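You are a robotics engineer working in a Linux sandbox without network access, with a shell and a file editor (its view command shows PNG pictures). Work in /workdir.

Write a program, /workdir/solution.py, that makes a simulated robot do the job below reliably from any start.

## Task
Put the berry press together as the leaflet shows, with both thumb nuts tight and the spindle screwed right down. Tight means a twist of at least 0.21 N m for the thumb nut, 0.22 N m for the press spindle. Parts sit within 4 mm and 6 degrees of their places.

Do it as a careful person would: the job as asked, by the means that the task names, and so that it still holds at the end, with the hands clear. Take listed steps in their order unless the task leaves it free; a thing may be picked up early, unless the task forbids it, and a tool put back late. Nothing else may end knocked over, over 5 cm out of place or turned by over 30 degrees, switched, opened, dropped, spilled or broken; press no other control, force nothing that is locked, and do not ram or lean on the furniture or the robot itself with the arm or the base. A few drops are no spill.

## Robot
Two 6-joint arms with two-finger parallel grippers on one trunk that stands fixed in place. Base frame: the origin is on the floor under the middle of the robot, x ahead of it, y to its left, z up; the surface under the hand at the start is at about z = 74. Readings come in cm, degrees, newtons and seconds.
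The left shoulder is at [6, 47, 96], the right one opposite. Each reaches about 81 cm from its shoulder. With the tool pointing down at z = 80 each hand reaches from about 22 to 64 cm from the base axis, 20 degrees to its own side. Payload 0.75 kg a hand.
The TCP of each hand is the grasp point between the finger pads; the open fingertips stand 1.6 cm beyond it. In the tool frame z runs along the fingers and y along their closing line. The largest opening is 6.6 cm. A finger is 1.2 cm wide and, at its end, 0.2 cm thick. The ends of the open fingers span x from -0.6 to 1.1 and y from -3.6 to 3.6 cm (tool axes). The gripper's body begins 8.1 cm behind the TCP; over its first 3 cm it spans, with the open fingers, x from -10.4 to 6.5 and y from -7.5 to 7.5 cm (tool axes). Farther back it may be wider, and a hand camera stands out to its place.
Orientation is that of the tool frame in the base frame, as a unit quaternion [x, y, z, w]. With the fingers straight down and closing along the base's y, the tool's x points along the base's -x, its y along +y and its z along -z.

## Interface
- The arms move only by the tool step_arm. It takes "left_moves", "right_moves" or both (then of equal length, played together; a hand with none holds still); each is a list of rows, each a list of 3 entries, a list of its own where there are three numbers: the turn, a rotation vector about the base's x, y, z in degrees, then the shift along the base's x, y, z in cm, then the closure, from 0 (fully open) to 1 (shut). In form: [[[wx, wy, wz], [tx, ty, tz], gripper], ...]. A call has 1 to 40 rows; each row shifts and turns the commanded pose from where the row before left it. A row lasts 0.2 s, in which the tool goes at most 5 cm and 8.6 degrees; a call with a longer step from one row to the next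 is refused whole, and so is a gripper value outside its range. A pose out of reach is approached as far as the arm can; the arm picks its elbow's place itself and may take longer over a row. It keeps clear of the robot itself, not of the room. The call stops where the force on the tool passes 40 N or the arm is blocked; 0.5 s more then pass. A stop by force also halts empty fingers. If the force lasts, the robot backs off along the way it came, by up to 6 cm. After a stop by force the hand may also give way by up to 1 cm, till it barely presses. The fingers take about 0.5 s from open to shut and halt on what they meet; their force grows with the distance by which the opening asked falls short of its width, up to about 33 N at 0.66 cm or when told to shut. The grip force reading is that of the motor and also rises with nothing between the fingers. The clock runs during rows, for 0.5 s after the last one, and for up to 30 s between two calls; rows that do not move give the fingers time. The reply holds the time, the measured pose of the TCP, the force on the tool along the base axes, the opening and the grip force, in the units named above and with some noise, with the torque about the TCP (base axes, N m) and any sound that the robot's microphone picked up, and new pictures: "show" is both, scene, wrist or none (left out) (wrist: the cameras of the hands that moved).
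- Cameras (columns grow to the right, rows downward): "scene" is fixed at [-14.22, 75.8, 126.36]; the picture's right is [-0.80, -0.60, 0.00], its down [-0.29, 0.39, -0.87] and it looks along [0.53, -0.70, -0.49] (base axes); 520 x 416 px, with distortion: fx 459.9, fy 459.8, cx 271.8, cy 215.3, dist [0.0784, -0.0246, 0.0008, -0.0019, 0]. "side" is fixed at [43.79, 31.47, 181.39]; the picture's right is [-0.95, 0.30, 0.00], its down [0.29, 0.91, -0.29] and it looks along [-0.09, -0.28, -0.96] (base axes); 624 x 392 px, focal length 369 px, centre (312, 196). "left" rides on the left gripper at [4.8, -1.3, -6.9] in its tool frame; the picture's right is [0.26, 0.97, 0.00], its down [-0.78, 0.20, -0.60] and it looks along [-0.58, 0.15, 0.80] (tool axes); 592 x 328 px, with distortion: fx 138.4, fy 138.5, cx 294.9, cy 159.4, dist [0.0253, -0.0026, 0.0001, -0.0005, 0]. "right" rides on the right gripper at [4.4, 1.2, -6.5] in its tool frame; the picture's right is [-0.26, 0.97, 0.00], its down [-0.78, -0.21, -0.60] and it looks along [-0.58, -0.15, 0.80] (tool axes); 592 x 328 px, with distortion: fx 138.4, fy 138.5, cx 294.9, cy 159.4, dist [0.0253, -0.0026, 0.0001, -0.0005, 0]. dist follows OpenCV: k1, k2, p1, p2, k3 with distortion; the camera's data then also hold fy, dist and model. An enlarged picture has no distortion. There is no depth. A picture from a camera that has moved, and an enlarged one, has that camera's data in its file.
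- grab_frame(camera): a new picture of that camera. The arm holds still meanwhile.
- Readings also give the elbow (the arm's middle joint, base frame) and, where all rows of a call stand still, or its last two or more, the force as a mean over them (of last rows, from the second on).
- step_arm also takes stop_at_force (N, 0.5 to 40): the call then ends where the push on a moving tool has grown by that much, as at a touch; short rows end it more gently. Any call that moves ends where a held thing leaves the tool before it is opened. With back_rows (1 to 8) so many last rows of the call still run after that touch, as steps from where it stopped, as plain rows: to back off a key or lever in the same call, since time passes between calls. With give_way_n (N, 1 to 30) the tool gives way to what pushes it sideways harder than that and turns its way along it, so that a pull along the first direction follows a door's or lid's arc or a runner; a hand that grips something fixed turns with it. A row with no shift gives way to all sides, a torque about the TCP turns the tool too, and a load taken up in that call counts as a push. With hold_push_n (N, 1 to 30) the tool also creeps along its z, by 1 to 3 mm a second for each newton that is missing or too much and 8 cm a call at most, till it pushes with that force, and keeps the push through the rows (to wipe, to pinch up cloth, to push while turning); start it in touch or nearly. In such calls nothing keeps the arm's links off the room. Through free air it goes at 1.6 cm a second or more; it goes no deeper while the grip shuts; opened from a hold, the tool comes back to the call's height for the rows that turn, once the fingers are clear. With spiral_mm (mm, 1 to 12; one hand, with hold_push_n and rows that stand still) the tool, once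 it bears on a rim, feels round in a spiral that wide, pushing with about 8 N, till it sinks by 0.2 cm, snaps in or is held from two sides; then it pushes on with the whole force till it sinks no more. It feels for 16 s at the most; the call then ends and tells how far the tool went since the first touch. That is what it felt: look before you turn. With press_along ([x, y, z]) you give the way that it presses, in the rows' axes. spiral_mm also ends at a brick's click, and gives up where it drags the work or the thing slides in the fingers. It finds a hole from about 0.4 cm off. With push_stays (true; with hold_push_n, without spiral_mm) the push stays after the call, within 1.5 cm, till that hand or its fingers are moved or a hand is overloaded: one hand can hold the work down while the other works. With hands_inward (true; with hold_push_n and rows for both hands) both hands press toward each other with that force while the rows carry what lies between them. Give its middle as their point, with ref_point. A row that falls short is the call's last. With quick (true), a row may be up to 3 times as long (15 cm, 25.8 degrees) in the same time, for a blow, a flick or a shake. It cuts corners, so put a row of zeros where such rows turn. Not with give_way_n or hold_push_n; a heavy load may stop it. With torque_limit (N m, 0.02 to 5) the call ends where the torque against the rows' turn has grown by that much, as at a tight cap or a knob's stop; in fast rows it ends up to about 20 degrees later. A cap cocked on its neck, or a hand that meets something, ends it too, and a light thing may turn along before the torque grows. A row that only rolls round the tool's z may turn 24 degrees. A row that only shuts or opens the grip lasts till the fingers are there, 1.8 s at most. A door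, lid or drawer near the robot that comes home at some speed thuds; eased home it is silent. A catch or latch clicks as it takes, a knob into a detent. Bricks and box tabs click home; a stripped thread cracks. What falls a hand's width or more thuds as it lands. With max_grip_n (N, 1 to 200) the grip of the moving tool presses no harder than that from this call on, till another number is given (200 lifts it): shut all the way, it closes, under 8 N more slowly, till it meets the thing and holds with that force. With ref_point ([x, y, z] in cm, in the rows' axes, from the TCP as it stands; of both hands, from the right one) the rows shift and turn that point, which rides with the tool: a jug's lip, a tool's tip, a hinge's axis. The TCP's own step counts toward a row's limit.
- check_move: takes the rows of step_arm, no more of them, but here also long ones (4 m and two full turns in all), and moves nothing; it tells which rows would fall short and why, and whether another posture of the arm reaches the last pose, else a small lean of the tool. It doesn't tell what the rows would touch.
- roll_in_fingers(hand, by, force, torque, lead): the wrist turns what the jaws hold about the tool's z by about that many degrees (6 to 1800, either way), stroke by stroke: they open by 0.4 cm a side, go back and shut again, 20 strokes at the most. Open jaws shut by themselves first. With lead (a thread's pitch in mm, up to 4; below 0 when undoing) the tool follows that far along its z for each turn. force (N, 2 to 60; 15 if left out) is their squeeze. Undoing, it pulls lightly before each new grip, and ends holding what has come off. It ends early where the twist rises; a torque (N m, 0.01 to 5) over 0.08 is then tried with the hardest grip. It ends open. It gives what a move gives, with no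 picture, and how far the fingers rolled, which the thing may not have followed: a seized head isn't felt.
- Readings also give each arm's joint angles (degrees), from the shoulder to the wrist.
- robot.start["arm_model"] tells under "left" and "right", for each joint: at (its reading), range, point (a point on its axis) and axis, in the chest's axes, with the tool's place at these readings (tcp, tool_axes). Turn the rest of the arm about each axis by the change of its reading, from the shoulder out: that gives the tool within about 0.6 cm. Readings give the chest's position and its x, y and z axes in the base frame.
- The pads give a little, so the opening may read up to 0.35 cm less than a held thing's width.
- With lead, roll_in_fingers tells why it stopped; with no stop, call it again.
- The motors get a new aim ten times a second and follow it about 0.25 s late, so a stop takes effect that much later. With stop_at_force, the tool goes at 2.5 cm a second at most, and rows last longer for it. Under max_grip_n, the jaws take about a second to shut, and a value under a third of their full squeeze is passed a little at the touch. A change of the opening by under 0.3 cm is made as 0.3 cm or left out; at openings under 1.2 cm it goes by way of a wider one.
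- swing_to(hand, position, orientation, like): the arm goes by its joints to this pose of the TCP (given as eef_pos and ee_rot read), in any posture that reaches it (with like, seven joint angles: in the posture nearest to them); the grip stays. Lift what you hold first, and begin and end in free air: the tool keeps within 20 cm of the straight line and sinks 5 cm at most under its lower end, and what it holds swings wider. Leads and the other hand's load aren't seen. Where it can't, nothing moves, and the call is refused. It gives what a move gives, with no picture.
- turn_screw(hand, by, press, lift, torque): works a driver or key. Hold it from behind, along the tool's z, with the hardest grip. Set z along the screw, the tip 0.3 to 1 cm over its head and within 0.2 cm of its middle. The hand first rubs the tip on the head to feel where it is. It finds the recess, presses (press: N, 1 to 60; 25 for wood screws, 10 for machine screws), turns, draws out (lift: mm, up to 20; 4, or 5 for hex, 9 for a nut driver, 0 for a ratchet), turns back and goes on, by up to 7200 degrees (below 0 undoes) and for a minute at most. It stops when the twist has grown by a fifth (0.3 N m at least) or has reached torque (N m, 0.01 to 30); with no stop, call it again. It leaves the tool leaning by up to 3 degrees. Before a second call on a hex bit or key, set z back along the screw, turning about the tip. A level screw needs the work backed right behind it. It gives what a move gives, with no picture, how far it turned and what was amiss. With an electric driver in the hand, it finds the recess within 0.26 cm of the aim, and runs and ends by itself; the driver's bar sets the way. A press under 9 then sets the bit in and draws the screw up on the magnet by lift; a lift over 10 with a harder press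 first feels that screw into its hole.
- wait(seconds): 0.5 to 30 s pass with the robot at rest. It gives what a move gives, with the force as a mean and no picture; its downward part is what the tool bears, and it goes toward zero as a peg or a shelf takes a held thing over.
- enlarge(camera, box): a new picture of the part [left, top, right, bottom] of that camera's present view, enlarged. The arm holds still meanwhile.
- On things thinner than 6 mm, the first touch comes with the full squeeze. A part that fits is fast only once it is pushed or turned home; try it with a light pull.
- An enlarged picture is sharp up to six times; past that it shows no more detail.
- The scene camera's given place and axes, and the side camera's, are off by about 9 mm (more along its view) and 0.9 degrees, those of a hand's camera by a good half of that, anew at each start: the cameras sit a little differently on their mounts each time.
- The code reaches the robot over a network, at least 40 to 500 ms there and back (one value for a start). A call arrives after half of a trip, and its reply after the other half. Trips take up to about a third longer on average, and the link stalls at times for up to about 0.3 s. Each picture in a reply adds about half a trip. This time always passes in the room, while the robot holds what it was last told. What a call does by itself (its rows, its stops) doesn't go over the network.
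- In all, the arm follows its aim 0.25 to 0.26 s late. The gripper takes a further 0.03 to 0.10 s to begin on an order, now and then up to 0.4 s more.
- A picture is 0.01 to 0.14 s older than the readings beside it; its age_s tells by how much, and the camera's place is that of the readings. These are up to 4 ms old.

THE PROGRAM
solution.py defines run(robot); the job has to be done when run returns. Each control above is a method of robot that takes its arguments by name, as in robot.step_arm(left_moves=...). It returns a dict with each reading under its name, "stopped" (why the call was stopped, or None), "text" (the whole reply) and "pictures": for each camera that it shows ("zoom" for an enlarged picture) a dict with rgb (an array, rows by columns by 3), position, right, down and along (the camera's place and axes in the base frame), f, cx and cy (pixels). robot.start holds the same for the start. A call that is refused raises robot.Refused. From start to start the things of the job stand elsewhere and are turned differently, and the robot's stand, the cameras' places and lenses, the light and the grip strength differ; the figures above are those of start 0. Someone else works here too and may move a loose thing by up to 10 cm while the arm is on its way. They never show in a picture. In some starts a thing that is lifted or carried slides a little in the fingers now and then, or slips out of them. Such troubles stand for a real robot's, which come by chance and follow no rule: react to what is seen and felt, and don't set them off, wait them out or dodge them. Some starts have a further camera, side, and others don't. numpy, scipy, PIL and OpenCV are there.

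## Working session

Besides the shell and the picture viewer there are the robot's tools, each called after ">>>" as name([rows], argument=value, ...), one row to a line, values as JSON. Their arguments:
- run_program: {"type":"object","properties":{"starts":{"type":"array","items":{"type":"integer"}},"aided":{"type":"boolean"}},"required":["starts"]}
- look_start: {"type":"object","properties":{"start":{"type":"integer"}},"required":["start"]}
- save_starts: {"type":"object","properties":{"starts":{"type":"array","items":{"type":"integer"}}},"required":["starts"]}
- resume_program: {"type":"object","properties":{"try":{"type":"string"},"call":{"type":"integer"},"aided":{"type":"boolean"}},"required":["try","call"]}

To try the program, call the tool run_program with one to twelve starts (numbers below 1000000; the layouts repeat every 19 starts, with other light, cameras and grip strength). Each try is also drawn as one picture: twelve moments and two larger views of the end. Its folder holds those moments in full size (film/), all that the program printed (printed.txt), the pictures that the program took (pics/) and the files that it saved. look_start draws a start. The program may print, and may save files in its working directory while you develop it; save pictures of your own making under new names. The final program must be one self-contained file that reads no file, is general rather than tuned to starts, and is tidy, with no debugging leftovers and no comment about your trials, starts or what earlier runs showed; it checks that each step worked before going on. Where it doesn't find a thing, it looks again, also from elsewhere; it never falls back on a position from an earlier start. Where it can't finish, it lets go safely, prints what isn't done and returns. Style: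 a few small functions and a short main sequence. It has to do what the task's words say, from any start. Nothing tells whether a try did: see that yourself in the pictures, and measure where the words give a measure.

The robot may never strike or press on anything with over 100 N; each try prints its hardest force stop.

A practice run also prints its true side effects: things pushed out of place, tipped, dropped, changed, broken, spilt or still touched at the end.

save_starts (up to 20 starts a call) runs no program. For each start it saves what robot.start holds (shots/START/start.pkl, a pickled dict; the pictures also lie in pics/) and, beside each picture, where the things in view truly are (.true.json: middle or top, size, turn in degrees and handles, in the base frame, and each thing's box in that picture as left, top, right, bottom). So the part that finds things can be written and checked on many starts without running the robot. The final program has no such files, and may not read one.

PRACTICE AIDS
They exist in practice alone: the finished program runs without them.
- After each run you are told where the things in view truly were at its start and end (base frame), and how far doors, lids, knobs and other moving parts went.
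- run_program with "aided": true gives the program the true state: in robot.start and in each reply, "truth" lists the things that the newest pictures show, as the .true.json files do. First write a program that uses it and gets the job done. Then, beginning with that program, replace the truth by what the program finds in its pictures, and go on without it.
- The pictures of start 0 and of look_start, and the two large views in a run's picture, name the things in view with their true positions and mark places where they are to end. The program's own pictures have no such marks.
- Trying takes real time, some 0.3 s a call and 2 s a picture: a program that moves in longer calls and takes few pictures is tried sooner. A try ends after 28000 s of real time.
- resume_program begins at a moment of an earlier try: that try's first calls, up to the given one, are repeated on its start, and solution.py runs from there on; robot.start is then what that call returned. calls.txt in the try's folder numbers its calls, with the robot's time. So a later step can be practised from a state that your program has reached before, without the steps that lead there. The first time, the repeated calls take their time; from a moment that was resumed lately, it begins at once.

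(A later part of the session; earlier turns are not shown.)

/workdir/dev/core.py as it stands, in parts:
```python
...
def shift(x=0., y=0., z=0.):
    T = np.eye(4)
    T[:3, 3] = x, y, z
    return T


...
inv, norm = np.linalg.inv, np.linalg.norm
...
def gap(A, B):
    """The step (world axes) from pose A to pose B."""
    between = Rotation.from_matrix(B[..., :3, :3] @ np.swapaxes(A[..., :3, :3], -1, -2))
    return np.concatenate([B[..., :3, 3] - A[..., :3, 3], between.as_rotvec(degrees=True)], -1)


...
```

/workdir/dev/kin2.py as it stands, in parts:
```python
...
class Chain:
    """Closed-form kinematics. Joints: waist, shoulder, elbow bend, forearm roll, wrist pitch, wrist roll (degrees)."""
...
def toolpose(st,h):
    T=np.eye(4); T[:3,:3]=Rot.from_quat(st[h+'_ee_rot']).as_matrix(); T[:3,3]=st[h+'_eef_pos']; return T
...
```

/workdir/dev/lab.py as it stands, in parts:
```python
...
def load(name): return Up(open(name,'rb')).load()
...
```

```bash
cd /workdir && sed 's/  */ /g' runs/011_start1/log.txt | awk '/PLAN/{n++} n<=2' | cut -c1-200
```

```text
[2 2s] open 1.50 -> 1.5 F0.0 [ 0.03 0.04 0. 0.06 -0.04 0.02]
[4 4s] open 3.50 -> 3.5 F0.1 [-0.02 -0.03 0. -0.07 0.08 0.01]
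[6 5s] open 6.60 -> 6.6 F0.0 [-0.02 -0.02 -0. -0.14 0.15 0.01]
[7 5s] bearings q0.49 [ 0.55 0.18 -0.21 -2.07 -0.93 -4.15 0.24 -0.23 -0.03 -0.17 -0.15 0.15 -0.27 -0.43 0.15]
[9 7s] open 1.50 -> 1.5 F0.2 [ 0. -0. 0. 0.05 -0.03 -0. ]
[11 8s] open 3.50 -> 3.5 F0.2 [ 0. -0. -0.01 0.05 -0.03 0. ]
[13 10s] open 6.60 -> 6.6 F0.0 [-0.01 -0. 0. 0.06 -0.04 0. ]
[14 10s] bearings q0.48 [-1.47 -0.53 -0.08 6.97 -1.4 3.05 0.3 -1.24 -0.12 -0.04 -0.03 -0.4 -0.22 -0.27 0.32]
[15 15s] follow 17 miss [-0.14 0.01 0.52 1.07 0.26 0.43] F [8.5 0.3 4.2] lead [ 0.12 -0.85 0.35 -0.12 -0.15 0.12]
[16 16s] follow 4 miss [-0.17 0.11 -0.38 0.43 0.75 0.11] F [-2.6 1.4 2.4] lead [ 0.08 0.52 0.02 -0. -0.15 0.12]
[19 16s] identify beam q0.97 [-14.77 2.28 0.94] lean 1 true-est [-0.03 0.02 0.06] tilt 0
[21 26s] follow 12 miss [ 0. 0.01 0.28 -0.63 -0.44 -0.32] F [ 8. -0.6 4.7] lead [-0.12 -0.64 0.35 0.12 -0.15 -0.12]
[22 29s] follow 14 miss [ 0.13 -0.24 -0.86 -0.4 0.54 0.08] F [-6.3 -7.5 -0.9] lead [ 0.12 0.3 -0.35 -0.12 0.15 0.12]
[24 29s] identify hoop q0.98 [ -4.45 -20.39 0.65] lean 1 true-est [-0.05 -0.11 0.15] tilt 0
[25 29s] identify ram q0.83 [ -7.79 -32.72 4.53] lean 0 true-est [-0.01 -0.08 0.17] tilt 0
[26 29s] identify spindle q0.56 [ 1.31 -31.61 0.93] lean 92 true-est [-0.11 0.01 0.17] tilt 90
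[27 29s] identify nut q0.38 [-20.08 -14.28 0.34] lean 29 true-est [ 0.08 -0.12 -0.24] tilt 53
[28 29s] identify nut q0.39 [-20.12 -14.07 0.24] lean 42 true-est [ 0.12 -0.33 -0.14] tilt 53
[29 39s] follow 5 miss [ 0.14 0.23 -0.06 0.12 -0.26 -0.03] F [ 8.3 6.6 -0.3] lead [-0.12 -0.85 0.35 -0.09 0.15 -0.12]
[31 39s] identify nut q0.44 [-19.81 -32.53 1.3 ] lean 62 true-est [-0.59 -0.27 -1.5 ] tilt 22
[32 39s] identify nut q0.78 [-19.61 -14.53 -0.09] lean 54 true-est [-0.39 0.13 0.19] tilt 53
[32 39s] CHECKPOINT
[32 39s] PLAN stave [-0.5 17. 4.1] left 2.5 tilt 22>22 to [ 3.18 -3.18 2. ] [-50. 64. 39. 4. 55. -0.]
[33 46s] follow 10 miss [-0.16 -0.09 0.1 -0.25 -0.19 0.09] F [7.2 0.4 3.6] lead [-0.09 -0.46 0.17 0.12 -0.15 0.02]
[34 50s] follow 18 miss [-0.29 0.45 -0.77 0.17 1.52 0.14] F [-6.3 4.3 1.4] lead [-0.12 0.21 -0.35 0.12 -0.15 -0.12]
[36 50s] look l q0.73 hand [ 0.1 -0.08 0.04 -0.17 -0.23 0.02] stave [-0.01 0.01 -0. -0.04 0.08 0.23] at [-0.51 17.01 4.1 ] lean 0.1 true-est [ 0.01 -0.01 0. ] tilt 0
[37 52s] open 3.40 -> 3.4 F0.0 [ 0.04 -0.13 0.02 0.17 -0.1 0.07]
[38 53s] follow 2 miss [-0.02 0.08 -0.49 0.2 0.68 0.09] F [ 1. -0.7 3.8] lead [-0.12 0.14 0.35 0. -0.15 0.07]
[39 54s] follow 2 miss [-0.23 -0.12 -0.64 0.36 0.46 -0.19] F [ 5.2 -2.6 -4.7] lead [ 0.12 -0.85 0.18 0.07 0.15 -0.09]
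[40 55s] follow 2 miss [-0.09 -0.26 0.09 -0.25 -0.27 -0.23] F [ 3.2 -1.8 -5.4] lead [ 0.12 -0.71 -0.35 0.12 0.15 -0.12]
[41 56s] follow 2 miss [ 0.07 -0.02 0.11 -0.26 -0.21 0.09] F [-3. 0.6 0.5] lead [ 0.06 0.85 -0.35 0.12 0.15 -0.12]
[43 56s] look l q0.66 hand [-0.05 0.1 -0.01 0.03 0.02 0.1 ] stave [ 0. -0.01 -0. -0.03 -0.02 -0.16] at [-0.51 17.01 4.1 ] lean 0.1 true-est [ 0.01 -0.01 0. ] tilt 0
[44 60s] follow 8 miss [-0.12 0.12 0.09 0.12 0.26 0.35] F [ 3. -0.9 4.1] lead [-0.12 0.85 0.09 -0.12 -0.15 0.12]
[45 61s] follow 2 miss [-0.27 0.05 -0.36 -0.01 0.46 -0.26] F [-6.5 4.6 3. ] lead [-0.12 0.57 -0.35 0.12 -0.1 -0.12]
[46 62s] follow 2 miss [ 0.06 -0.04 -0.18 0.05 -0.11 -0.23] F [-0.5 0.2 -6.9] lead [-0.09 -0.85 -0.19 0.12 0.15 -0.12]
[47 64s] open 0.00 -> 2.38 F32.6 [ 0.07 0.01 0.06 0.15 -0.13 0.19]
[48 65s] follow 6 miss [ 0.08 -0.01 0.08 -0.08 -0.28 0.26] F [ 0.3 -0.2 -7. ] lead [-0.04 -0.7 -0.35 0.11 0.15 0.04] foot [-0.25 16.99 3.48]
[49 72s] follow 29 miss [ 0.3 -0.09 -0.25 1.45 -0.47 0.25] F [-4.3 5.5 1.6] lead [ 0.12 -0.85 0.35 -0.12 -0.15 0.12] foot [ 3.54 -3.11 5.55]
[51 72s] look l q0.62 hand [-0.36 0.14 -0.12 -0.01 0.5 -0.05] stave [-0.41 0.02 0.06 -1.88 -1.6 0.09] at [ 2.98 -3.07 9.71] lean 2.1 true-est [ 0.12 -0.03 -0.11] tilt 1
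[52 74s] follow 2 miss [-0.21 -0.34 -0.63 0.45 0.15 -0.29] F [-12.6 14.7 5.6] lead [ 0.12 -0.39 0.35 -0.12 -0.15 0.12] foot [ 2.96 -3.47 3.97]
[53 75s] follow 2 miss [-0.2 -0.31 -0.65 0.29 0.34 -0.33] F [ 12.4 -16.7 4.1] lead [ 0.12 -0.85 0.35 -0.03 -0.15 0.06] foot [ 2.95 -3.46 3.95]
[54 76s] follow 2 miss [-0.19 -0.06 -0.8 0.2 0.37 -0.41] F [ 15. -20.6 0.2] lead [ 0.12 -0.85 -0.12 0.12 0.15 -0.12] foot [ 2.95 -3.22 3.81]
[55 77s] follow 2 miss [ 0.1 0.45 -0.64 0.41 0.57 0.36] F [ 15. -17.7 -3.4] lead [-0.12 -0.85 -0.35 0.12 0.15 -0.12] foot [ 3.22 -2.69 3.96]
[56 78s] follow 2 miss [ 0.29 0.64 -0.51 0.64 0.36 0.67] F [ 0. 1.2 -4.8] lead [-0.12 -0.85 -0.35 -0.1 0.15 0.07] foot [ 3.43 -2.47 4.09]
[58 78s] look l q0.60 hand [-0.03 0.03 0.01 -0.03 -0.04 0.01] stave [-0.16 0.1 0.03 0.36 0.8 -0.28] at [ 3.35 -2.45 8.22] lean 1.5 true-est [ 0.25 -0.15 -0.12] tilt 3
[59 80s] follow 2 miss [ 0.01 -0.04 -0.14 0.12 0.07 -0.07] F [ 12.3 -13.1 -2.6] lead [-0.11 -0.85 0.35 0.12 -0.15 -0.12] foot [ 3.19 -3.2 4.16]
[60 82s] follow 2 miss [ 0.05 -0.06 0.01 0.06 -0. 0.07] F [ 13.9 -15.9 -3.4] lead [-0.09 -0.85 0.35 0.05 -0.15 -0.02] foot [ 3.23 -3.23 4.31]
[61 83s] follow 2 miss [ 0.03 -0.02 0.13 0.01 -0.12 0.04] F [ 14.9 -16. -3.2] lead [-0.06 -0.84 0.35 -0.12 -0.15 0.12] foot [ 3.23 -3.2 4.43]
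[62 84s] follow 2 miss [ 0. 0.01 0.09 0.05 -0.02 0.03] F [ 16.9 -17.7 -1.5] lead [-0.04 -0.8 0.35 -0.12 -0.15 0.12] foot [ 3.18 -3.17 4.39]
[63 85s] follow 5 miss [-0.17 0.08 0.1 -0.12 -0.22 -0.02] F [ 5.9 -4.9 1.8] lead [ 0.06 1.71 -1.17 -0.26 0.75 0.26] foot [ 3.03 -3.11 3.2 ]
[64 87s] follow 5 miss [-0.16 -0.03 0.77 -0.5 -0.29 -0.13] F [-1.5 2.9 5.6] lead [ 0.21 2.18 -1.59 0.01 0.33 0.06] foot [ 3.05 -3.26 2.77]
[66 87s] look l q0.56 hand [-0.02 0.04 0. -0.15 -0.27 -0.07] stave [-0.12 0.09 0.03 0.32 0.15 0.31] at [ 2.92 -3.16 6.89] lean 0.2 true-est [ 0.38 -0.14 -0.19] tilt 2
[67 89s] open 3.40 -> 3.37 F0.0 [ 0.14 -0.16 -0.04 -0.36 -0.38 -0.03]
[68 91s] follow 8 miss [-0.01 -0.1 0.22 -0.43 -0.29 -0.17] F [ 9.5 -10.9 -2.8] lead [ 0.12 -0.45 -0.35 0. 0.15 -0.03]
[69 92s] open 6.60 -> 6.6 F0.0 [-0.05 -0.03 0.06 -0.11 0.32 -0.02]
[71 92s] look l q0.77 hand [ 0. 0.04 0.03 -0.04 -0.07 0. ] stave [-0.04 -0.01 -0.03 0.07 0.46 0.18] at [ 3.17 -3.2 6.07] lean 0.5 true-est [ 0.03 -0. 0.03] tilt 0
[71 92s] CHECKPOINT
[71 92s] PLAN stave [-7.5 17. 4.1] left 1.4 tilt 22>22 to [ 4.5 -0. 2. ] [-41. 68. 34. -17. 66. 60.]
[72 97s] follow 14 miss [-0.26 0.01 1.5 0.86 -1.28 -0.06] F [ 1. -1.9 4.3] lead [ 0.12 0.85 0.35 -0.12 -0.15 0.12]
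[74 97s] look l q0.67 hand [ 0.12 -0.18 0.03 -0.24 -0.23 -0.05] stave [ 0.01 -0.02 -0.02 -0.26 -0.01 -0.1 ] at [-7.49 17. 4.08] lean 0.3 true-est [-0.01 -0. 0.02] tilt 0
[75 99s] open 2.30 -> 2.28 F0.2 [-0. 0.05 -0.05 -0.08 0.08 0.26]
[76 101s] follow 4 miss [-0.01 -0.12 -0.08 0.05 -0.1 -0.07] F [-0.2 -1. 3.7] lead [ 0.12 0.63 0.35 -0.12 -0.11 0.12]
[78 101s] look l q0.68 hand [ 0.02 -0.02 -0.05 0.04 -0.05 -0.06] stave [ 0.02 -0.01 0. -0.05 -0.15 -0.18] at [-7.48 17. 4.08] lean 0.3 true-est [-0.02 0. 0.02] tilt 0
[79 103s] follow 2 miss [-0.11 -0.07 0.02 -0.35 -0.16 0.03] F [ 6.1 -8. -3.2] lead [ 0.12 -0.66 0.05 -0.12 0.15 0.12]
[80 104s] follow 2 miss [-0.07 0.21 -0.3 0.2 0.39 -0.31] F [-5.3 5.8 0.2] lead [-0.12 0.72 -0.35 0.12 0.15 -0.12]
[81 105s] follow 2 miss [ 0.19 0.03 0.21 -0.15 -0.06 0.17] F [ 1.8 -1.6 -5.6] lead [-0.12 -0.71 -0.07 0.12 -0.03 -0.12]
[82 106s] follow 2 miss [ 0.13 -0.09 0.09 0.01 -0.05 0.56] F [ 0.7 -1.4 4.2] lead [-0.08 0.65 0.35 0.07 -0.15 0.12]
[83 107s] follow 2 miss [-0.06 -0.11 -0.05 -0.04 -0.17 -0.37] F [ 6.6 -7.9 -3.9] lead [ 0.1 -0.85 0.23 -0.12 0.15 0.12]
[84 110s] follow 7 miss [-0.12 0.07 -0.23 0.19 0.01 -0.14] F [ 0.9 -2.3 3.3] lead [ 0.12 0.66 0.06 -0.12 0.09 0.12]
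[85 111s] follow 2 miss [-0.11 0.11 -0.07 0.03 0.14 0.06] F [-0.1 -0.4 -5.8] lead [ 0.1 -0.78 -0.35 -0.07 0.15 0.12]
[86 112s] follow 2 miss [-0.05 0.06 -0.05 -0.18 0.14 -0.1 ] F [-2.8 2.3 2.9] lead [-0.04 0.85 -0.35 0.12 0.15 -0.12]
[87 113s] open 0.00 -> 1.29 F33.2 [ 0.02 0.06 -0.1 0.32 0.1 0.18]
[88 115s] follow 6 miss [ 0.03 -0.09 0.14 -0.15 0.14 -0.39] F [ 0.1 -0.1 -7.1] lead [-0.12 -0.71 -0.17 0.12 0.12 -0.12] foot [-7.45 17.02 3.52]
[89 121s] follow 29 miss [ 0.17 -0.3 -0.36 -0.34 1.84 0.18] F [ 1.8 -2. 3. ] lead [-0.12 -0.85 0.35 0.12 -0.15 0.12] foot [ 4.47 -0.33 5.44]
[91 121s] look l q0.68 hand [-0.09 0.19 -0.14 0.01 -0.16 -0.26] stave [-0.11 0.13 -0.11 0.08 0.62 -0.47] at [ 4.54 -0.19 9.43] lean 2.5 true-est [-0.04 0.09 0.07] tilt 2
[92 124s] follow 2 miss [-0.01 -0.07 -1.12 -0.3 0.8 0.07] F [ 15.9 -14.6 1.9] lead [-0.12 -0.85 0.35 0.12 0.15 -0.12] foot [ 4.41 -0.1 3.48]
[93 125s] follow 2 miss [-0.2 0.03 -0.99 0.84 0.68 -0.42] F [ 1.2 -2.9 -5. ] lead [ 0.01 -0.85 0.35 -0.07 -0.15 -0.12] foot [4.22 0.12 3.6 ]
[94 126s] follow 2 miss [ 0.26 0.33 -0.1 0.63 -0.1 0.54] F [ 12.8 -11.8 -3.4] lead [-0.08 -0.85 0.35 -0.12 -0.15 0.12] foot [4.78 0.4 4.49]
[95 127s] follow 2 miss [ 0.11 0.21 0.09 -0.1 -0.11 0.06] F [ 16.5 -13.6 -1.4] lead [-0.12 -0.45 -0.27 -0.03 0.15 -0.12] foot [4.62 0.2 4.69]
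[96 128s] follow 2 miss [-0.03 0.27 -0.04 0.07 0.08 0.2 ] F [-8.8 6.9 -0.2] lead [-0.12 0.85 -0.35 0.12 0.15 -0.12] foot [4.46 0.28 4.56]
[98 128s] look l q0.69 hand [ 0. 0.02 0. -0.1 0.1 0.02] stave [ 0.04 -0.05 0.01 -0.57 -0.43 -0.12] at [4.48 0.26 8.67] lean 0.6 true-est [0.02 0.14 0.03] tilt 1
[99 130s] follow 2 miss [ 0.01 -0.18 0.35 -0.11 -0.39 0.14] F [-14.4 12.8 -1.3] lead [ 0.08 0.85 -0.07 -0.12 0.15 0.12] foot [ 4.55 -0.19 4.65]
[100 131s] follow 2 miss [-0.18 -0.1 -0.02 0.16 0.14 -0.04] F [-9.4 8.2 0.3] lead [ 0.12 0.85 0.33 -0.12 0.01 0.12] foot [ 4.3 -0.08 4.28]
[101 132s] follow 2 miss [ 0. -0.03 -0.18 -0.08 0.32 -0.33] F [0.2 0.7 2.6] lead [ 0.02 0.36 0.35 0.12 -0.15 -0.12] foot [ 4.47 -0.03 4.12]
[102 134s] follow 2 miss [ 0.08 0.05 -0.19 0.07 -0. -0.26] F [ 4.5 -3.7 -2.6] lead [-0.12 -0.85 0.35 0.12 -0.15 -0.12] foot [4.58 0.05 4.11]
[103 135s] follow 2 miss [ 0.13 0.02 -0.22 0.08 0.08 0.14] F [ 17. -15.9 -2.1] lead [-0.12 -0.85 0.35 0.08 -0.15 -0.01] foot [4.62 0.02 4.08]
[104 136s] follow 4 miss [-0.05 -0.14 0.16 -0.33 -0.32 0.2 ] F [ 6. -5.1 2.5] lead [ 0.02 1.31 -0.32 -0.07 0.59 0.25] foot [ 4.48 -0.17 3.26]
[105 138s] follow 5 miss [-0.07 -0.12 0.6 -0.66 -0.55 -0.04] F [ 2.7 -4. 2.6] lead [ 0.2 1.98 -0.87 0.16 0.74 -0.19] foot [ 4.49 -0.19 2.6 ]
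[107 138s] look l q0.66 hand [-0.01 0.1 -0.04 -0.24 0.04 0.09] stave [-0. 0.09 -0.05 -0.17 -0.1 0.16] at [ 4.44 -0.04 6.65] lean 1.1 true-est [-0.04 0.14 0.05] tilt 1
[108 140s] open 2.30 -> 2.28 F0.0 [-0.04 0.06 -0.31 0.56 0.42 0.28]
[109 142s] follow 8 miss [ 0.03 -0.09 -0.02 -0.14 0.03 0.05] F [ 0.8 -0.7 -6. ] lead [ 0.12 -0.85 -0.04 0.12 0.12 -0.05]
[110 144s] open 6.60 -> 6.56 F0.1 [ 0.05 -0.03 0.3 -0.17 -0.12 0.18]
[112 144s] look l q0.56 hand [ 0. 0.11 0.01 -0.05 0.08 -0.05] stave [-0.13 0.03 0.02 -0.1 1.09 -0.95] at [4.44 0.03 6.12] lean 1.1 true-est [ 0.06 -0.03 -0.02] tilt 0
[112 144s] CHECKPOINT
```

```bash
cd /workdir && sed 's/  */ /g' runs/011_start1/log.txt | grep -E 'PLAN|look|local|SOUND' | sed 's/hand \[[^]]*\]//; s/stave \[[^]]*\] at/at/' | awk '/PLAN/{n++} n>2' | cut -c1-140 | tail -32; cd dev; cat > t12.py <<'E'
import pickle; from kin2 import *
np.set_printoptions(precision=2,suppress=True,linewidth=200)
for run in ('008_start1','008_start8'):
 st,D=pickle.load(open(f'/workdir/runs/{run}/d.pkl','rb'))
 for h in('left','right'):
  C=Chain(st,h); T0=toolpose(st,h); N=np.diag([-1.,1,-1,1]); fix=inv(T0)[:3,:3]@N[:3,:3]
  def true_cmd(q):
      T=C.fk(q); T[:3,:3]=T[:3,:3]@fix; return C.ik(T)
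  Qc=np.array([true_cmd(Q[h][-1]) for t,Q,r in D if h in Q][:104]); R=[r for t,Q,r in D][:104]; q=np.array([C.ik(toolpose(r,h)) for r in R])
  tau=[]
  for r,x in zip(R,q):
      J=np.array([gap(C.fk(x),C.fk(x+.01*e))/.01 for e in np.eye(6)]); J[:,:3]*=.01*180/np.pi
      tau.append(-J@np.r_[r[h+'_contact_force'],r[h+'_ft_torque']])
  tau=np.array(tau).reshape(8,13,6)[:,1:]; e=(Qc-q).reshape(8,13,6)[:,1:]
  tm,em=tau-tau.mean(1,keepdims=True),e-e.mean(1,keepdims=True); k=(tm*em).sum((0,1))/(em*em).sum((0,1))
  print(run,h,'kp Nm/deg',k,'res deg',(tm/k-em).std((0,1)),'tau max',np.percentile(tau,92,axis=(0,1)),'min',np.percentile(tau,8,axis=(0,1)))
  if h=='right' and run[-1]=='1': print(np.c_[(tau/k-e).mean(1),tau.max(1),tau.min(1)])
E
python t12.py
```

```text
[182 240s] look l q0.66  at [-3.15 -3.25 6.32] lean 0.2 true-est [-0.15 -0.85 0.08] tilt 0
[187 246s] look l q0.56  at [-3.16 -3.21 6.02] lean 0.6 true-est [-0.04 -0.89 0.08] tilt 0
[187 246s] PLAN stave [-0.5 28. 4.1] left 2.5 tilt 8>8 to [0. 4.5 2. ] [-46. 59. 44. -2. 73. 45.]
[190 251s] look l q0.79  at [-0.49 27.98 4.03] lean 0.2 true-est [-0.01 0.02 0.07] tilt 0
[194 255s] look l q0.67  at [-0.5 27.97 4.03] lean 0.2 true-est [-0. 0.03 0.07] tilt 0
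[204 271s] localize q0.38 [ 0.75 0.78 0.14 -0.03 0.38 -0.57]
[205 271s] look l q0.51  at [1.01 5.3 9.42] lean 1.4 true-est [-0.41 -0.6 0.08] tilt 1
[211 279s] localize q0.38 [ 0.02 0.05 0.07 -0.11 -0.04 -0.18]
[212 279s] look l q0.43  at [-0.01 4.68 8.91] lean 0.7 true-est [-0.49 -0.68 -0.01] tilt 0
[220 291s] localize q0.38 [-0.02 0.05 0.64 0.63 -1.08 -1.01]
[221 291s] look l q0.62  at [-0.18 4.21 8.28] lean 6.7 true-est [-0.52 -0.81 -0.68] tilt 7
[226 298s] look l q0.70  at [-0.03 4.49 6.12] lean 0.2 true-est [-0.67 -0.69 -0.02] tilt 0
[226 298s] PLAN stave [-7.5 28. 4.1] left 1.4 tilt 8>8 to [-4.5 0. 2. ] [-52. 60. 46. -2. 69. 39.]
[228 304s] localize q0.40 [-1.05 -0.77 -0.06 -0.38 -0.5 4.56]
[229 304s] look l q0.78  at [-7.44 28.05 3.94] lean 0.2 true-est [-0.06 -0.05 0.16] tilt 0
[235 310s] look l q0.60  at [-7.44 28.03 3.97] lean 0.4 true-est [-0.06 -0.03 0.13] tilt 0
[241 322s] look l q0.59  at [-4.96 0.43 9.19] lean 1.2 true-est [-0.24 -0.93 0.01] tilt 1
[248 328s] look l q0.65  at [-4.45 -0.15 9.03] lean 0.8 true-est [-0.25 -0.95 0.07] tilt 1
[257 338s] look l q0.57  at [-4.58 0.03 6.61] lean 1.6 true-est [-0.32 -0.93 -0.01] tilt 2
[262 344s] look l q0.49  at [-4.52 -0.05 6.06] lean 0.4 true-est [-0.28 -1.05 0.04] tilt 0
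[262 344s] PLAN stave [-0.5 33.5 4.1] left 1.4 tilt 0>0 to [-3.18 3.18 2. ] [-50. 61. 44. 3. 76. -95.]
[264 351s] localize q0.41 [ 1.2 -0.7 0.02 -1.01 -0.33 3.37]
[265 351s] look l q0.54  at [-0.41 33.6 3.98] lean 1.7 true-est [-0.09 -0.1 0.12] tilt 0
[271 356s] look l q0.59  at [-0.45 33.53 4.03] lean 2.2 true-est [-0.05 -0.03 0.07] tilt 0
[280 373s] localize q0.38 [-0.53 -0.07 0.02 3.18 -0.49 -1.42]
[281 373s] look l q0.53  at [-2.88 3.71 9.68] lean 5.5 true-est [-0.62 -0.41 -0.18] tilt 3
[286 380s] localize q0.38 [-0.21 0.18 0.06 -0.43 0.11 1.26]
[287 380s] look l q0.52  at [-3.32 3.32 8.86] lean 0.7 true-est [-0.48 -0.52 -0.06] tilt 3
[291 389s] localize q0.36 [-0.03 0.56 0.1 -0.81 0.41 -3.05]
[292 389s] look l q0.48  at [-4.16 2.4 7.19] lean 7.6 true-est [-0.24 -0.6 0.21] tilt 18
[296 397s] localize q0.35 [ 0.46 -0.25 -0.2 -1.6 -0.09 -0.18]
[297 397s] look l q0.21  at [-3.35 3.01 5.96] lean 3.0 true-est [-1.65 -1.51 1.14] tilt 27
008_start1 left kp Nm/deg [-0.09  0.82  0.84  0.07  0.85 -0.  ] res deg [  5.65   1.54   2.69   2.48   2.24 272.27] tau max [0.66 1.85 3.17 0.24 2.74 0.06] min [-0.69 -2.42 -3.39 -0.21 -2.73 -0.05]
008_start1 right kp Nm/deg [0.28 1.22 0.25 0.26 2.34 0.04] res deg [1.97 0.94 8.43 0.57 0.64 1.31] tau max [0.66 1.59 3.05 0.24 2.65 0.08] min [-0.69 -2.45 -2.9  -0.23 -2.37 -0.07]
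[[-0.02  0.07 -3.73  0.19  0.53 -0.27  0.33  1.64  3.56  0.27  3.12  0.03 -0.45 -2.03 -3.53 -0.09 -2.69 -0.04]
 [-0.65  0.69 -1.74 -0.44  1.01 -0.35  0.24  1.73  4.55  0.18  4.57  0.03 -0.68 -2.35 -3.88 -0.31 -3.55 -0.04]
 [-0.12  0.82  1.41  0.37  1.01  0.07  0.71  1.38  4.18  0.31  3.49  0.06 -0.62 -2.86 -3.44 -0.13 -2.56 -0.06]
 [-0.35  0.39 -2.32  0.41  0.84  0.08  0.69  2.46  3.1   0.14  2.48  0.12 -0.7  -3.64 -2.91 -0.03 -1.7  -0.09]
 [ 0.12  0.45 -1.45  0.25  1.2   0.62  1.79  1.13  3.33  0.51  3.39  0.09 -1.49 -2.61 -3.27 -0.26 -2.75 -0.07]
 [-0.67  0.14 -1.25  0.03  1.53 -0.72 -0.01  1.08  2.82  0.15  2.11  0.06 -0.47 -2.17 -2.76 -0.35 -1.48 -0.07]
 [-0.48  0.29  1.14  0.1   0.57 -0.62  1.81  1.93  3.29  0.37  3.12  0.07 -1.55 -3.09 -3.16 -0.51 -2.78 -0.09]
 [ 0.2   0.35 -0.9   0.54  0.63 -0.86  1.09  2.49  2.75  0.1   2.09  0.12 -0.45 -4.24 -2.47 -0.1  -1.58 -0.1 ]]
008_start8 left kp Nm/deg [0.05 1.02 0.77 0.06 0.93 0.07] res deg [9.62 0.96 2.37 2.29 1.65 0.57] tau max [0.59 1.34 2.76 0.19 2.37 0.06] min [-0.51 -2.52 -2.57 -0.24 -2.24 -0.06]
008_start8 right kp Nm/deg [0.65 1.14 1.32 0.17 1.58 0.12] res deg [0.82 1.07 1.51 0.92 1.02 0.32] tau max [0.71 1.89 3.11 0.23 2.56 0.07] min [-0.68 -2.48 -2.77 -0.24 -2.1  -0.06]
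```

```bash
cd /workdir/dev; cat > t12.py <<'E'
import pickle; from kin2 import *
np.set_printoptions(precision=2,suppress=True,linewidth=200)
for run in ('008_start1','008_start8'):
 st,D=pickle.load(open(f'/workdir/runs/{run}/d.pkl','rb'))
 for h in('left','right'):
  C=Chain(st,h); T0=toolpose(st,h); N=np.diag([-1.,1,-1,1]); fix=inv(T0)[:3,:3]@N[:3,:3]
  def true_cmd(q):
      T=C.fk(q); T[:3,:3]=T[:3,:3]@fix; return C.ik(T)
  Qc=np.array([true_cmd(Q[h][-1]) for t,Q,r in D if h in Q][:104]); R=[r for t,Q,r in D][:104]; q=np.array([C.ik(toolpose(r,h)) for r in R])
  for back in (0,20):
   tau=[]
   for r,x in zip(R,q):
      f=lambda x:C.fk(x)@shift(z=-back)
      J=np.array([gap(f(x),f(x+.01*e))/.01 for e in np.eye(6)]); J[:,:3]*=.01*180/np.pi
      tau.append(-J[:3,:3]@r[h+'_contact_force'])
   tau=np.array(tau).reshape(8,13,3)[:,1:]; e=(Qc-q).reshape(8,13,6)[:,1:,:3]
   tm,em=tau-tau.mean(1,keepdims=True),e-e.mean(1,keepdims=True); k=(tm*em).sum((0,1))/(em*em).sum((0,1))
   print(run,h,back,'kp Nm/deg',k,'res deg',(tm/k-em).std((0,1)),'tau max',np.percentile(tau,92,axis=(0,1)),'min',np.percentile(tau,8,axis=(0,1)))
  if h=='right' and run[-1]=='1':
      for i in (1,2): print(np.c_[e[i],tau[i],np.diff(q.reshape(8,13,6)[i],axis=0)[:,:3],np.diff(Qc.reshape(8,13,6)[i],axis=0)[:,:3]],q[13*i])
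E
python t12.py
```

```text
008_start1 left 0 kp Nm/deg [-0.08  0.92  0.82] res deg [6.89 1.47 2.81] tau max [0.55 2.11 3.11] min [-0.67 -2.6  -3.52]
008_start1 left 20 kp Nm/deg [0.26 2.16 0.29] res deg [0.95 0.4  2.96] tau max [0.33 1.82 1.17] min [-0.46 -3.37 -1.33]
008_start1 right 0 kp Nm/deg [0.3  1.33 0.15] res deg [ 1.85  0.91 13.98] tau max [0.68 1.8  3.14] min [-0.68 -2.57 -3.12]
008_start1 right 20 kp Nm/deg [0.38 2.22 0.  ] res deg [   0.73    0.31 1265.77] tau max [0.37 1.72 0.96] min [-0.45 -3.12 -1.45]
[[ 0.15 -0.08  0.53 -0.07  1.32  0.59  0.22  1.11  0.72  0.38  1.4   0.65]
 [ 0.11 -2.24  0.98 -0.17 -3.13 -1.42 -0.84 -1.12 -1.96 -0.88 -3.27 -1.51]
 [ 0.19  0.24  0.52 -0.17  1.78  0.93  1.05  1.54  0.31  1.13  4.01 -0.15]
 [ 0.12 -1.58  0.17 -0.62 -2.87 -0.31 -1.31 -2.91  2.6  -1.39 -4.72  2.26]
 [ 0.12 -0.77  0.79  0.2   1.22 -0.01  0.56  0.52 -2.2   0.56  1.33 -1.58]
 [ 0.04 -0.6   1.14 -0.32  1.41 -0.32  0.16  0.92 -0.19  0.09  1.09  0.16]
 [-0.04  0.15  0.1  -0.04  1.49  0.88  0.39 -0.26  1.77  0.31  0.5   0.74]
 [-0.28 -1.42  1.32  0.02 -0.26 -0.61  0.06  0.28 -1.14 -0.18 -1.29  0.08]
 [-0.16 -0.56  1.   -0.43  1.23 -0.03 -0.23  1.49 -0.15 -0.11  2.34 -0.47]
 [-0.22 -2.3   1.4  -0.27 -2.44 -1.26  0.05  0.01 -0.56 -0.   -1.73 -0.16]
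 [-0.21 -0.61  1.08 -0.26  1.35  0.37 -0.07  0.06 -0.01 -0.06  1.75 -0.33]
 [-0.36 -1.38 -0.32 -0.3  -2.85 -0.03  0.01 -1.43  1.8  -0.14 -2.2   0.4 ]] [21.92 59.   21.1   0.1  99.67 59.86]
[[ 0.13 -0.29 -0.24  0.57 -0.01  0.82  0.24 -0.14  1.51  0.38  1.35  0.76]
 [ 0.07 -1.87  0.11  0.06 -3.48 -1.4  -0.82 -1.56 -2.12 -0.88 -3.15 -1.77]
 [-0.01 -0.23  0.88  0.3   2.16  0.67  1.21  2.39 -0.96  1.14  4.03 -0.2 ]
 [ 0.2  -1.88  0.48  0.09 -3.38  0.18 -1.6  -3.27  3.06 -1.39 -4.92  2.66]
 [ 0.32  0.2  -0.38  0.    1.44 -0.34  0.67  1.4  -0.56  0.79  3.48 -1.42]
 [ 0.26 -1.52  0.45 -0.49 -1.16 -1.17  0.2   0.29 -1.46  0.14 -1.44 -0.63]
 [ 0.19 -0.15  0.11  0.26  1.68  0.37  0.18  0.53  0.17  0.11  1.91 -0.18]
 [-0.02 -2.27  0.85 -0.26 -2.77  0.14  0.01 -0.48 -0.09 -0.2  -2.61  0.66]
 [-0.04 -1.85  0.23 -0.26 -2.78  0.68 -0.22 -0.46  1.26 -0.23 -0.04  0.64]
 [-0.06 -0.29 -0.15 -0.17  1.27 -0.88 -0.16  1.04  0.05 -0.18  2.61 -0.34]
 [ 0.16 -1.01  0.34 -0.28 -0.33  0.38  0.44 -0.01 -0.39  0.66 -0.73  0.1 ]
 [ 0.08 -1.41  0.31 -0.06 -1.61 -0.21 -0.44  0.04 -0.17 -0.51 -0.35 -0.2 ]] [21.67 53.34 39.37  1.44 59.51 -0.96]
008_start8 left 0 kp Nm/deg [0.09 1.12 0.7 ] res deg [4.95 0.93 2.65] tau max [0.57 1.55 2.78] min [-0.52 -2.65 -2.65]
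008_start8 left 20 kp Nm/deg [0.4  2.22 0.12] res deg [0.67 0.29 6.  ] tau max [0.42 1.74 0.85] min [-0.35 -3.1  -1.29]
008_start8 right 0 kp Nm/deg [0.71 1.22 1.21] res deg [0.74 1.06 1.71] tau max [0.68 1.93 2.94] min [-0.64 -2.67 -2.94]
008_start8 right 20 kp Nm/deg [0.61 2.26 0.24] res deg [0.48 0.25 3.36] tau max [0.43 1.94 1.03] min [-0.44 -3.08 -1.27]
```

```bash
cd /workdir && sed 's/  */ /g' runs/011_start1/log.txt | awk '/PLAN/{n++} n==3||n==4' | grep -v 'open' | sed 's/lead \[[^]]*\]//; s/stave \[[^]]*\] at/at/' | cut -c1-150 | awk '/foot|PLAN|look/' | tail -36; ls runs/011_start1/ov | tr '\n' ' '
```

```text
[112 144s] PLAN stave [-0.5 22.5 4.1] left 1.4 tilt 38>38 to [-0. -4.5 2. ] [-62. 66. 42. 41. 60. -73.]
[115 151s] look l q0.78 hand [ 0.06 -0.06 0.04 -0.07 -0.02 0.04] at [-0.44 22.51 4.03] lean 0.2 true-est [-0.06 -0.01 0.07] tilt 0
[120 156s] look l q0.82 hand [-0. 0.03 -0.03 0.12 -0.08 0.03] at [-0.46 22.5 4.08] lean 0.3 true-est [-0.04 -0. 0.02] tilt 0
[126 166s] follow 6 miss [ 0.18 -0.16 0.18 -0.19 -0.68 -0.06] F [ 1. -0.7 -6.4]  foot [-0.2 22.25 3.56]
[127 172s] follow 30 miss [ 0.13 -0.14 -0.73 0.6 -0.01 -0.07] F [-5.1 10.4 1.8]  foot [ 0.13 -4.57 5.07]
[129 172s] look l q0.65 hand [-0.14 0.04 -0.02 0.17 -0.18 0.09] at [ 0.1 -4.53 9.21] lean 1.5 true-est [-0.1 -0.07 -0.01] tilt 2
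[130 175s] follow 2 miss [ 0.24 -0.12 0.09 0.07 -0.02 -0.23] F [ 2.7 -6.3 1.6]  foot [ 0.24 -4.61 4.69]
[131 176s] follow 2 miss [ 0.05 0.11 -0.48 0.44 -0.02 0.16] F [ 5.7 -9.7 -0.1]  foot [ 0.05 -4.34 4.12]
[132 177s] follow 2 miss [-0.08 0.17 -0.93 0.37 0.23 0.05] F [ 9.1 -17. -3.1]  foot [-0.11 -4.29 3.67]
[133 178s] follow 2 miss [-0.09 0.19 -0.63 0.85 0.33 -0.29] F [ 1.7 -1.8 -6.9]  foot [-0.13 -4.22 3.97]
[134 179s] follow 2 miss [-0.09 -0.01 0. 0.01 0.24 0.01] F [ 1.6 -2.5 -6.1]  foot [-0.12 -4.51 4.6 ]
[136 179s] look l q0.67 hand [ 0.03 -0.04 0.07 -0.01 -0.13 0.01] at [-0.08 -4.55 8.77] lean 0.1 true-est [-0.12 -0.05 0.03] tilt 0
[137 181s] follow 2 miss [ 0.03 0.05 0.26 -0.36 -0.03 0.12] F [ 0.5 -0.8 1.6]  foot [ 0.03 -4.49 4.56]
[138 182s] follow 2 miss [-0.02 0.04 0.19 0.04 -0.29 0.01] F [-1.4 2.6 2.1]  foot [ 0.01 -4.45 4.5 ]
[139 184s] follow 2 miss [-0.13 0.03 -0.13 0.31 0.07 -0.02] F [-4.8 10. 1.3]  foot [-0.14 -4.44 4.17]
[140 185s] follow 2 miss [-0.15 -0.02 -0.18 0.24 0.18 -0.16] F [ 3.4 -6.9 -4.1]  foot [-0.17 -4.5 4.12]
[141 186s] follow 2 miss [ 0.02 -0.05 -0.09 -0.13 0.07 -0.17] F [ 3.1 -6.4 -5.3]  foot [ 0.01 -4.57 4.21]
[142 187s] follow 4 miss [ 0.21 -0.02 0.43 -0.03 -0.54 -0.11] F [-1.4 0.3 6.2]  foot [ 0.27 -4.53 3.54]
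[143 189s] follow 5 miss [ 0.37 -0.14 1.49 0.03 -1.4 -0.7 ] F [-1.3 -1.7 14.1]  foot [ 0.53 -4.64 3.5 ]
[145 189s] look l q0.64 hand [-0.02 -0.02 -0.02 0.12 -0.18 0.09] at [ 0.36 -4.63 7.61] lean 1.9 true-est [-0.16 -0.07 -0.01] tilt 2
[150 195s] look l q0.80 hand [ 0.16 0.34 -0.15 0.05 -0.16 0.06] at [ 0.18 -4.83 5.95] lean 0.9 true-est [-0.08 -0.27 0.15] tilt 0
[150 195s] PLAN stave [-7.5 22.5 4.1] NONE
0007.jpg 0014.jpg 0019i.jpg 0020.jpg 0024i.jpg 0025i.jpg 0026i.jpg 0027i.jpg 0028.jpg 0028i.jpg 0031i.jpg 0032.jpg 0032i.jpg 0036.jpg 0043.jpg 0051.jpg 0058.jpg 0066.jpg 0071.jpg 0074.jpg 0078.jpg 0091.jpg 0098.jpg 0107.jpg 0112.jpg 0115.jpg 0120.jpg 0129.jpg 0136.jpg 0145.jpg 0150.jpg 0153.jpg 0159.jpg 0167.jpg 0173.jpg 0182.jpg 0187.jpg 0190.jpg 0194.jpg 0205.jpg 0212.jpg 0221.jpg 0226.jpg 0229.jpg 0235.jpg 0241.jpg 0248.jpg 0257.jpg 0262.jpg 0265.jpg 0271.jpg 0281.jpg 0287.jpg 0292.jpg 0297.jpg 
```

```bash
cd /workdir && wc -l dev/*.py && cat build.sh m.sh
```

```text
   114 dev/act.py
   159 dev/arm.py
    34 dev/base0.py
    44 dev/bundle.py
   289 dev/core.py
    11 dev/dbg.py
    35 dev/e1.py
    11 dev/e2.py
    33 dev/geo.py
    22 dev/kin.py
    28 dev/kin2.py
   104 dev/lab.py
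    17 dev/ld.py
    12 dev/mock.py
     9 dev/o4.py
    19 dev/o5.py
    12 dev/o6.py
     6 dev/o7.py
    15 dev/o8.py
    28 dev/o9.py
    13 dev/offl.py
    31 dev/offl2.py
    11 dev/offl3.py
   133 dev/plan.py
   303 dev/see.py
    22 dev/t1.py
    16 dev/t10.py
    13 dev/t11.py
    20 dev/t12.py
    39 dev/t2.py
    46 dev/t3.py
    18 dev/t4.py
    36 dev/t5.py
    13 dev/t6.py
    37 dev/t7.py
    13 dev/t8.py
    34 dev/t9.py
    11 dev/t9b.py
   251 dev/vis.py
   185 dev/world.py
  2247 total
#!/bin/bash
# usage: build.sh file1 file2 ... -> solution.py
( echo "import os; os.environ['OMP_NUM_THREADS']=os.environ['OPENBLAS_NUM_THREADS']='1'"; for f in "$@"; do grep -v -E '^from (vis|kin2|geo|base0|core|world|arm|plan|see|act|lab) import' dev/$f; done ) > solution.py
#!/bin/bash
# m.sh run pattern cols [scale] : montage of overlays
python - "$@" <<'P'
import sys,glob,cv2; sys.path.insert(0,'/workdir/dev'); from ld import mont
fs=[]
for p in sys.argv[2].split(','): fs+=sorted(glob.glob(f'/workdir/runs/{sys.argv[1]}/ov/{p.zfill(4) if p.isdigit() else p}.jpg'))
print([f.split('/')[-1][:-4] for f in fs]); mont([cv2.imread(f) for f in fs],int(sys.argv[3]),rgb=False,s=float(sys.argv[4]) if len(sys.argv)>4 else 1)
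P
```

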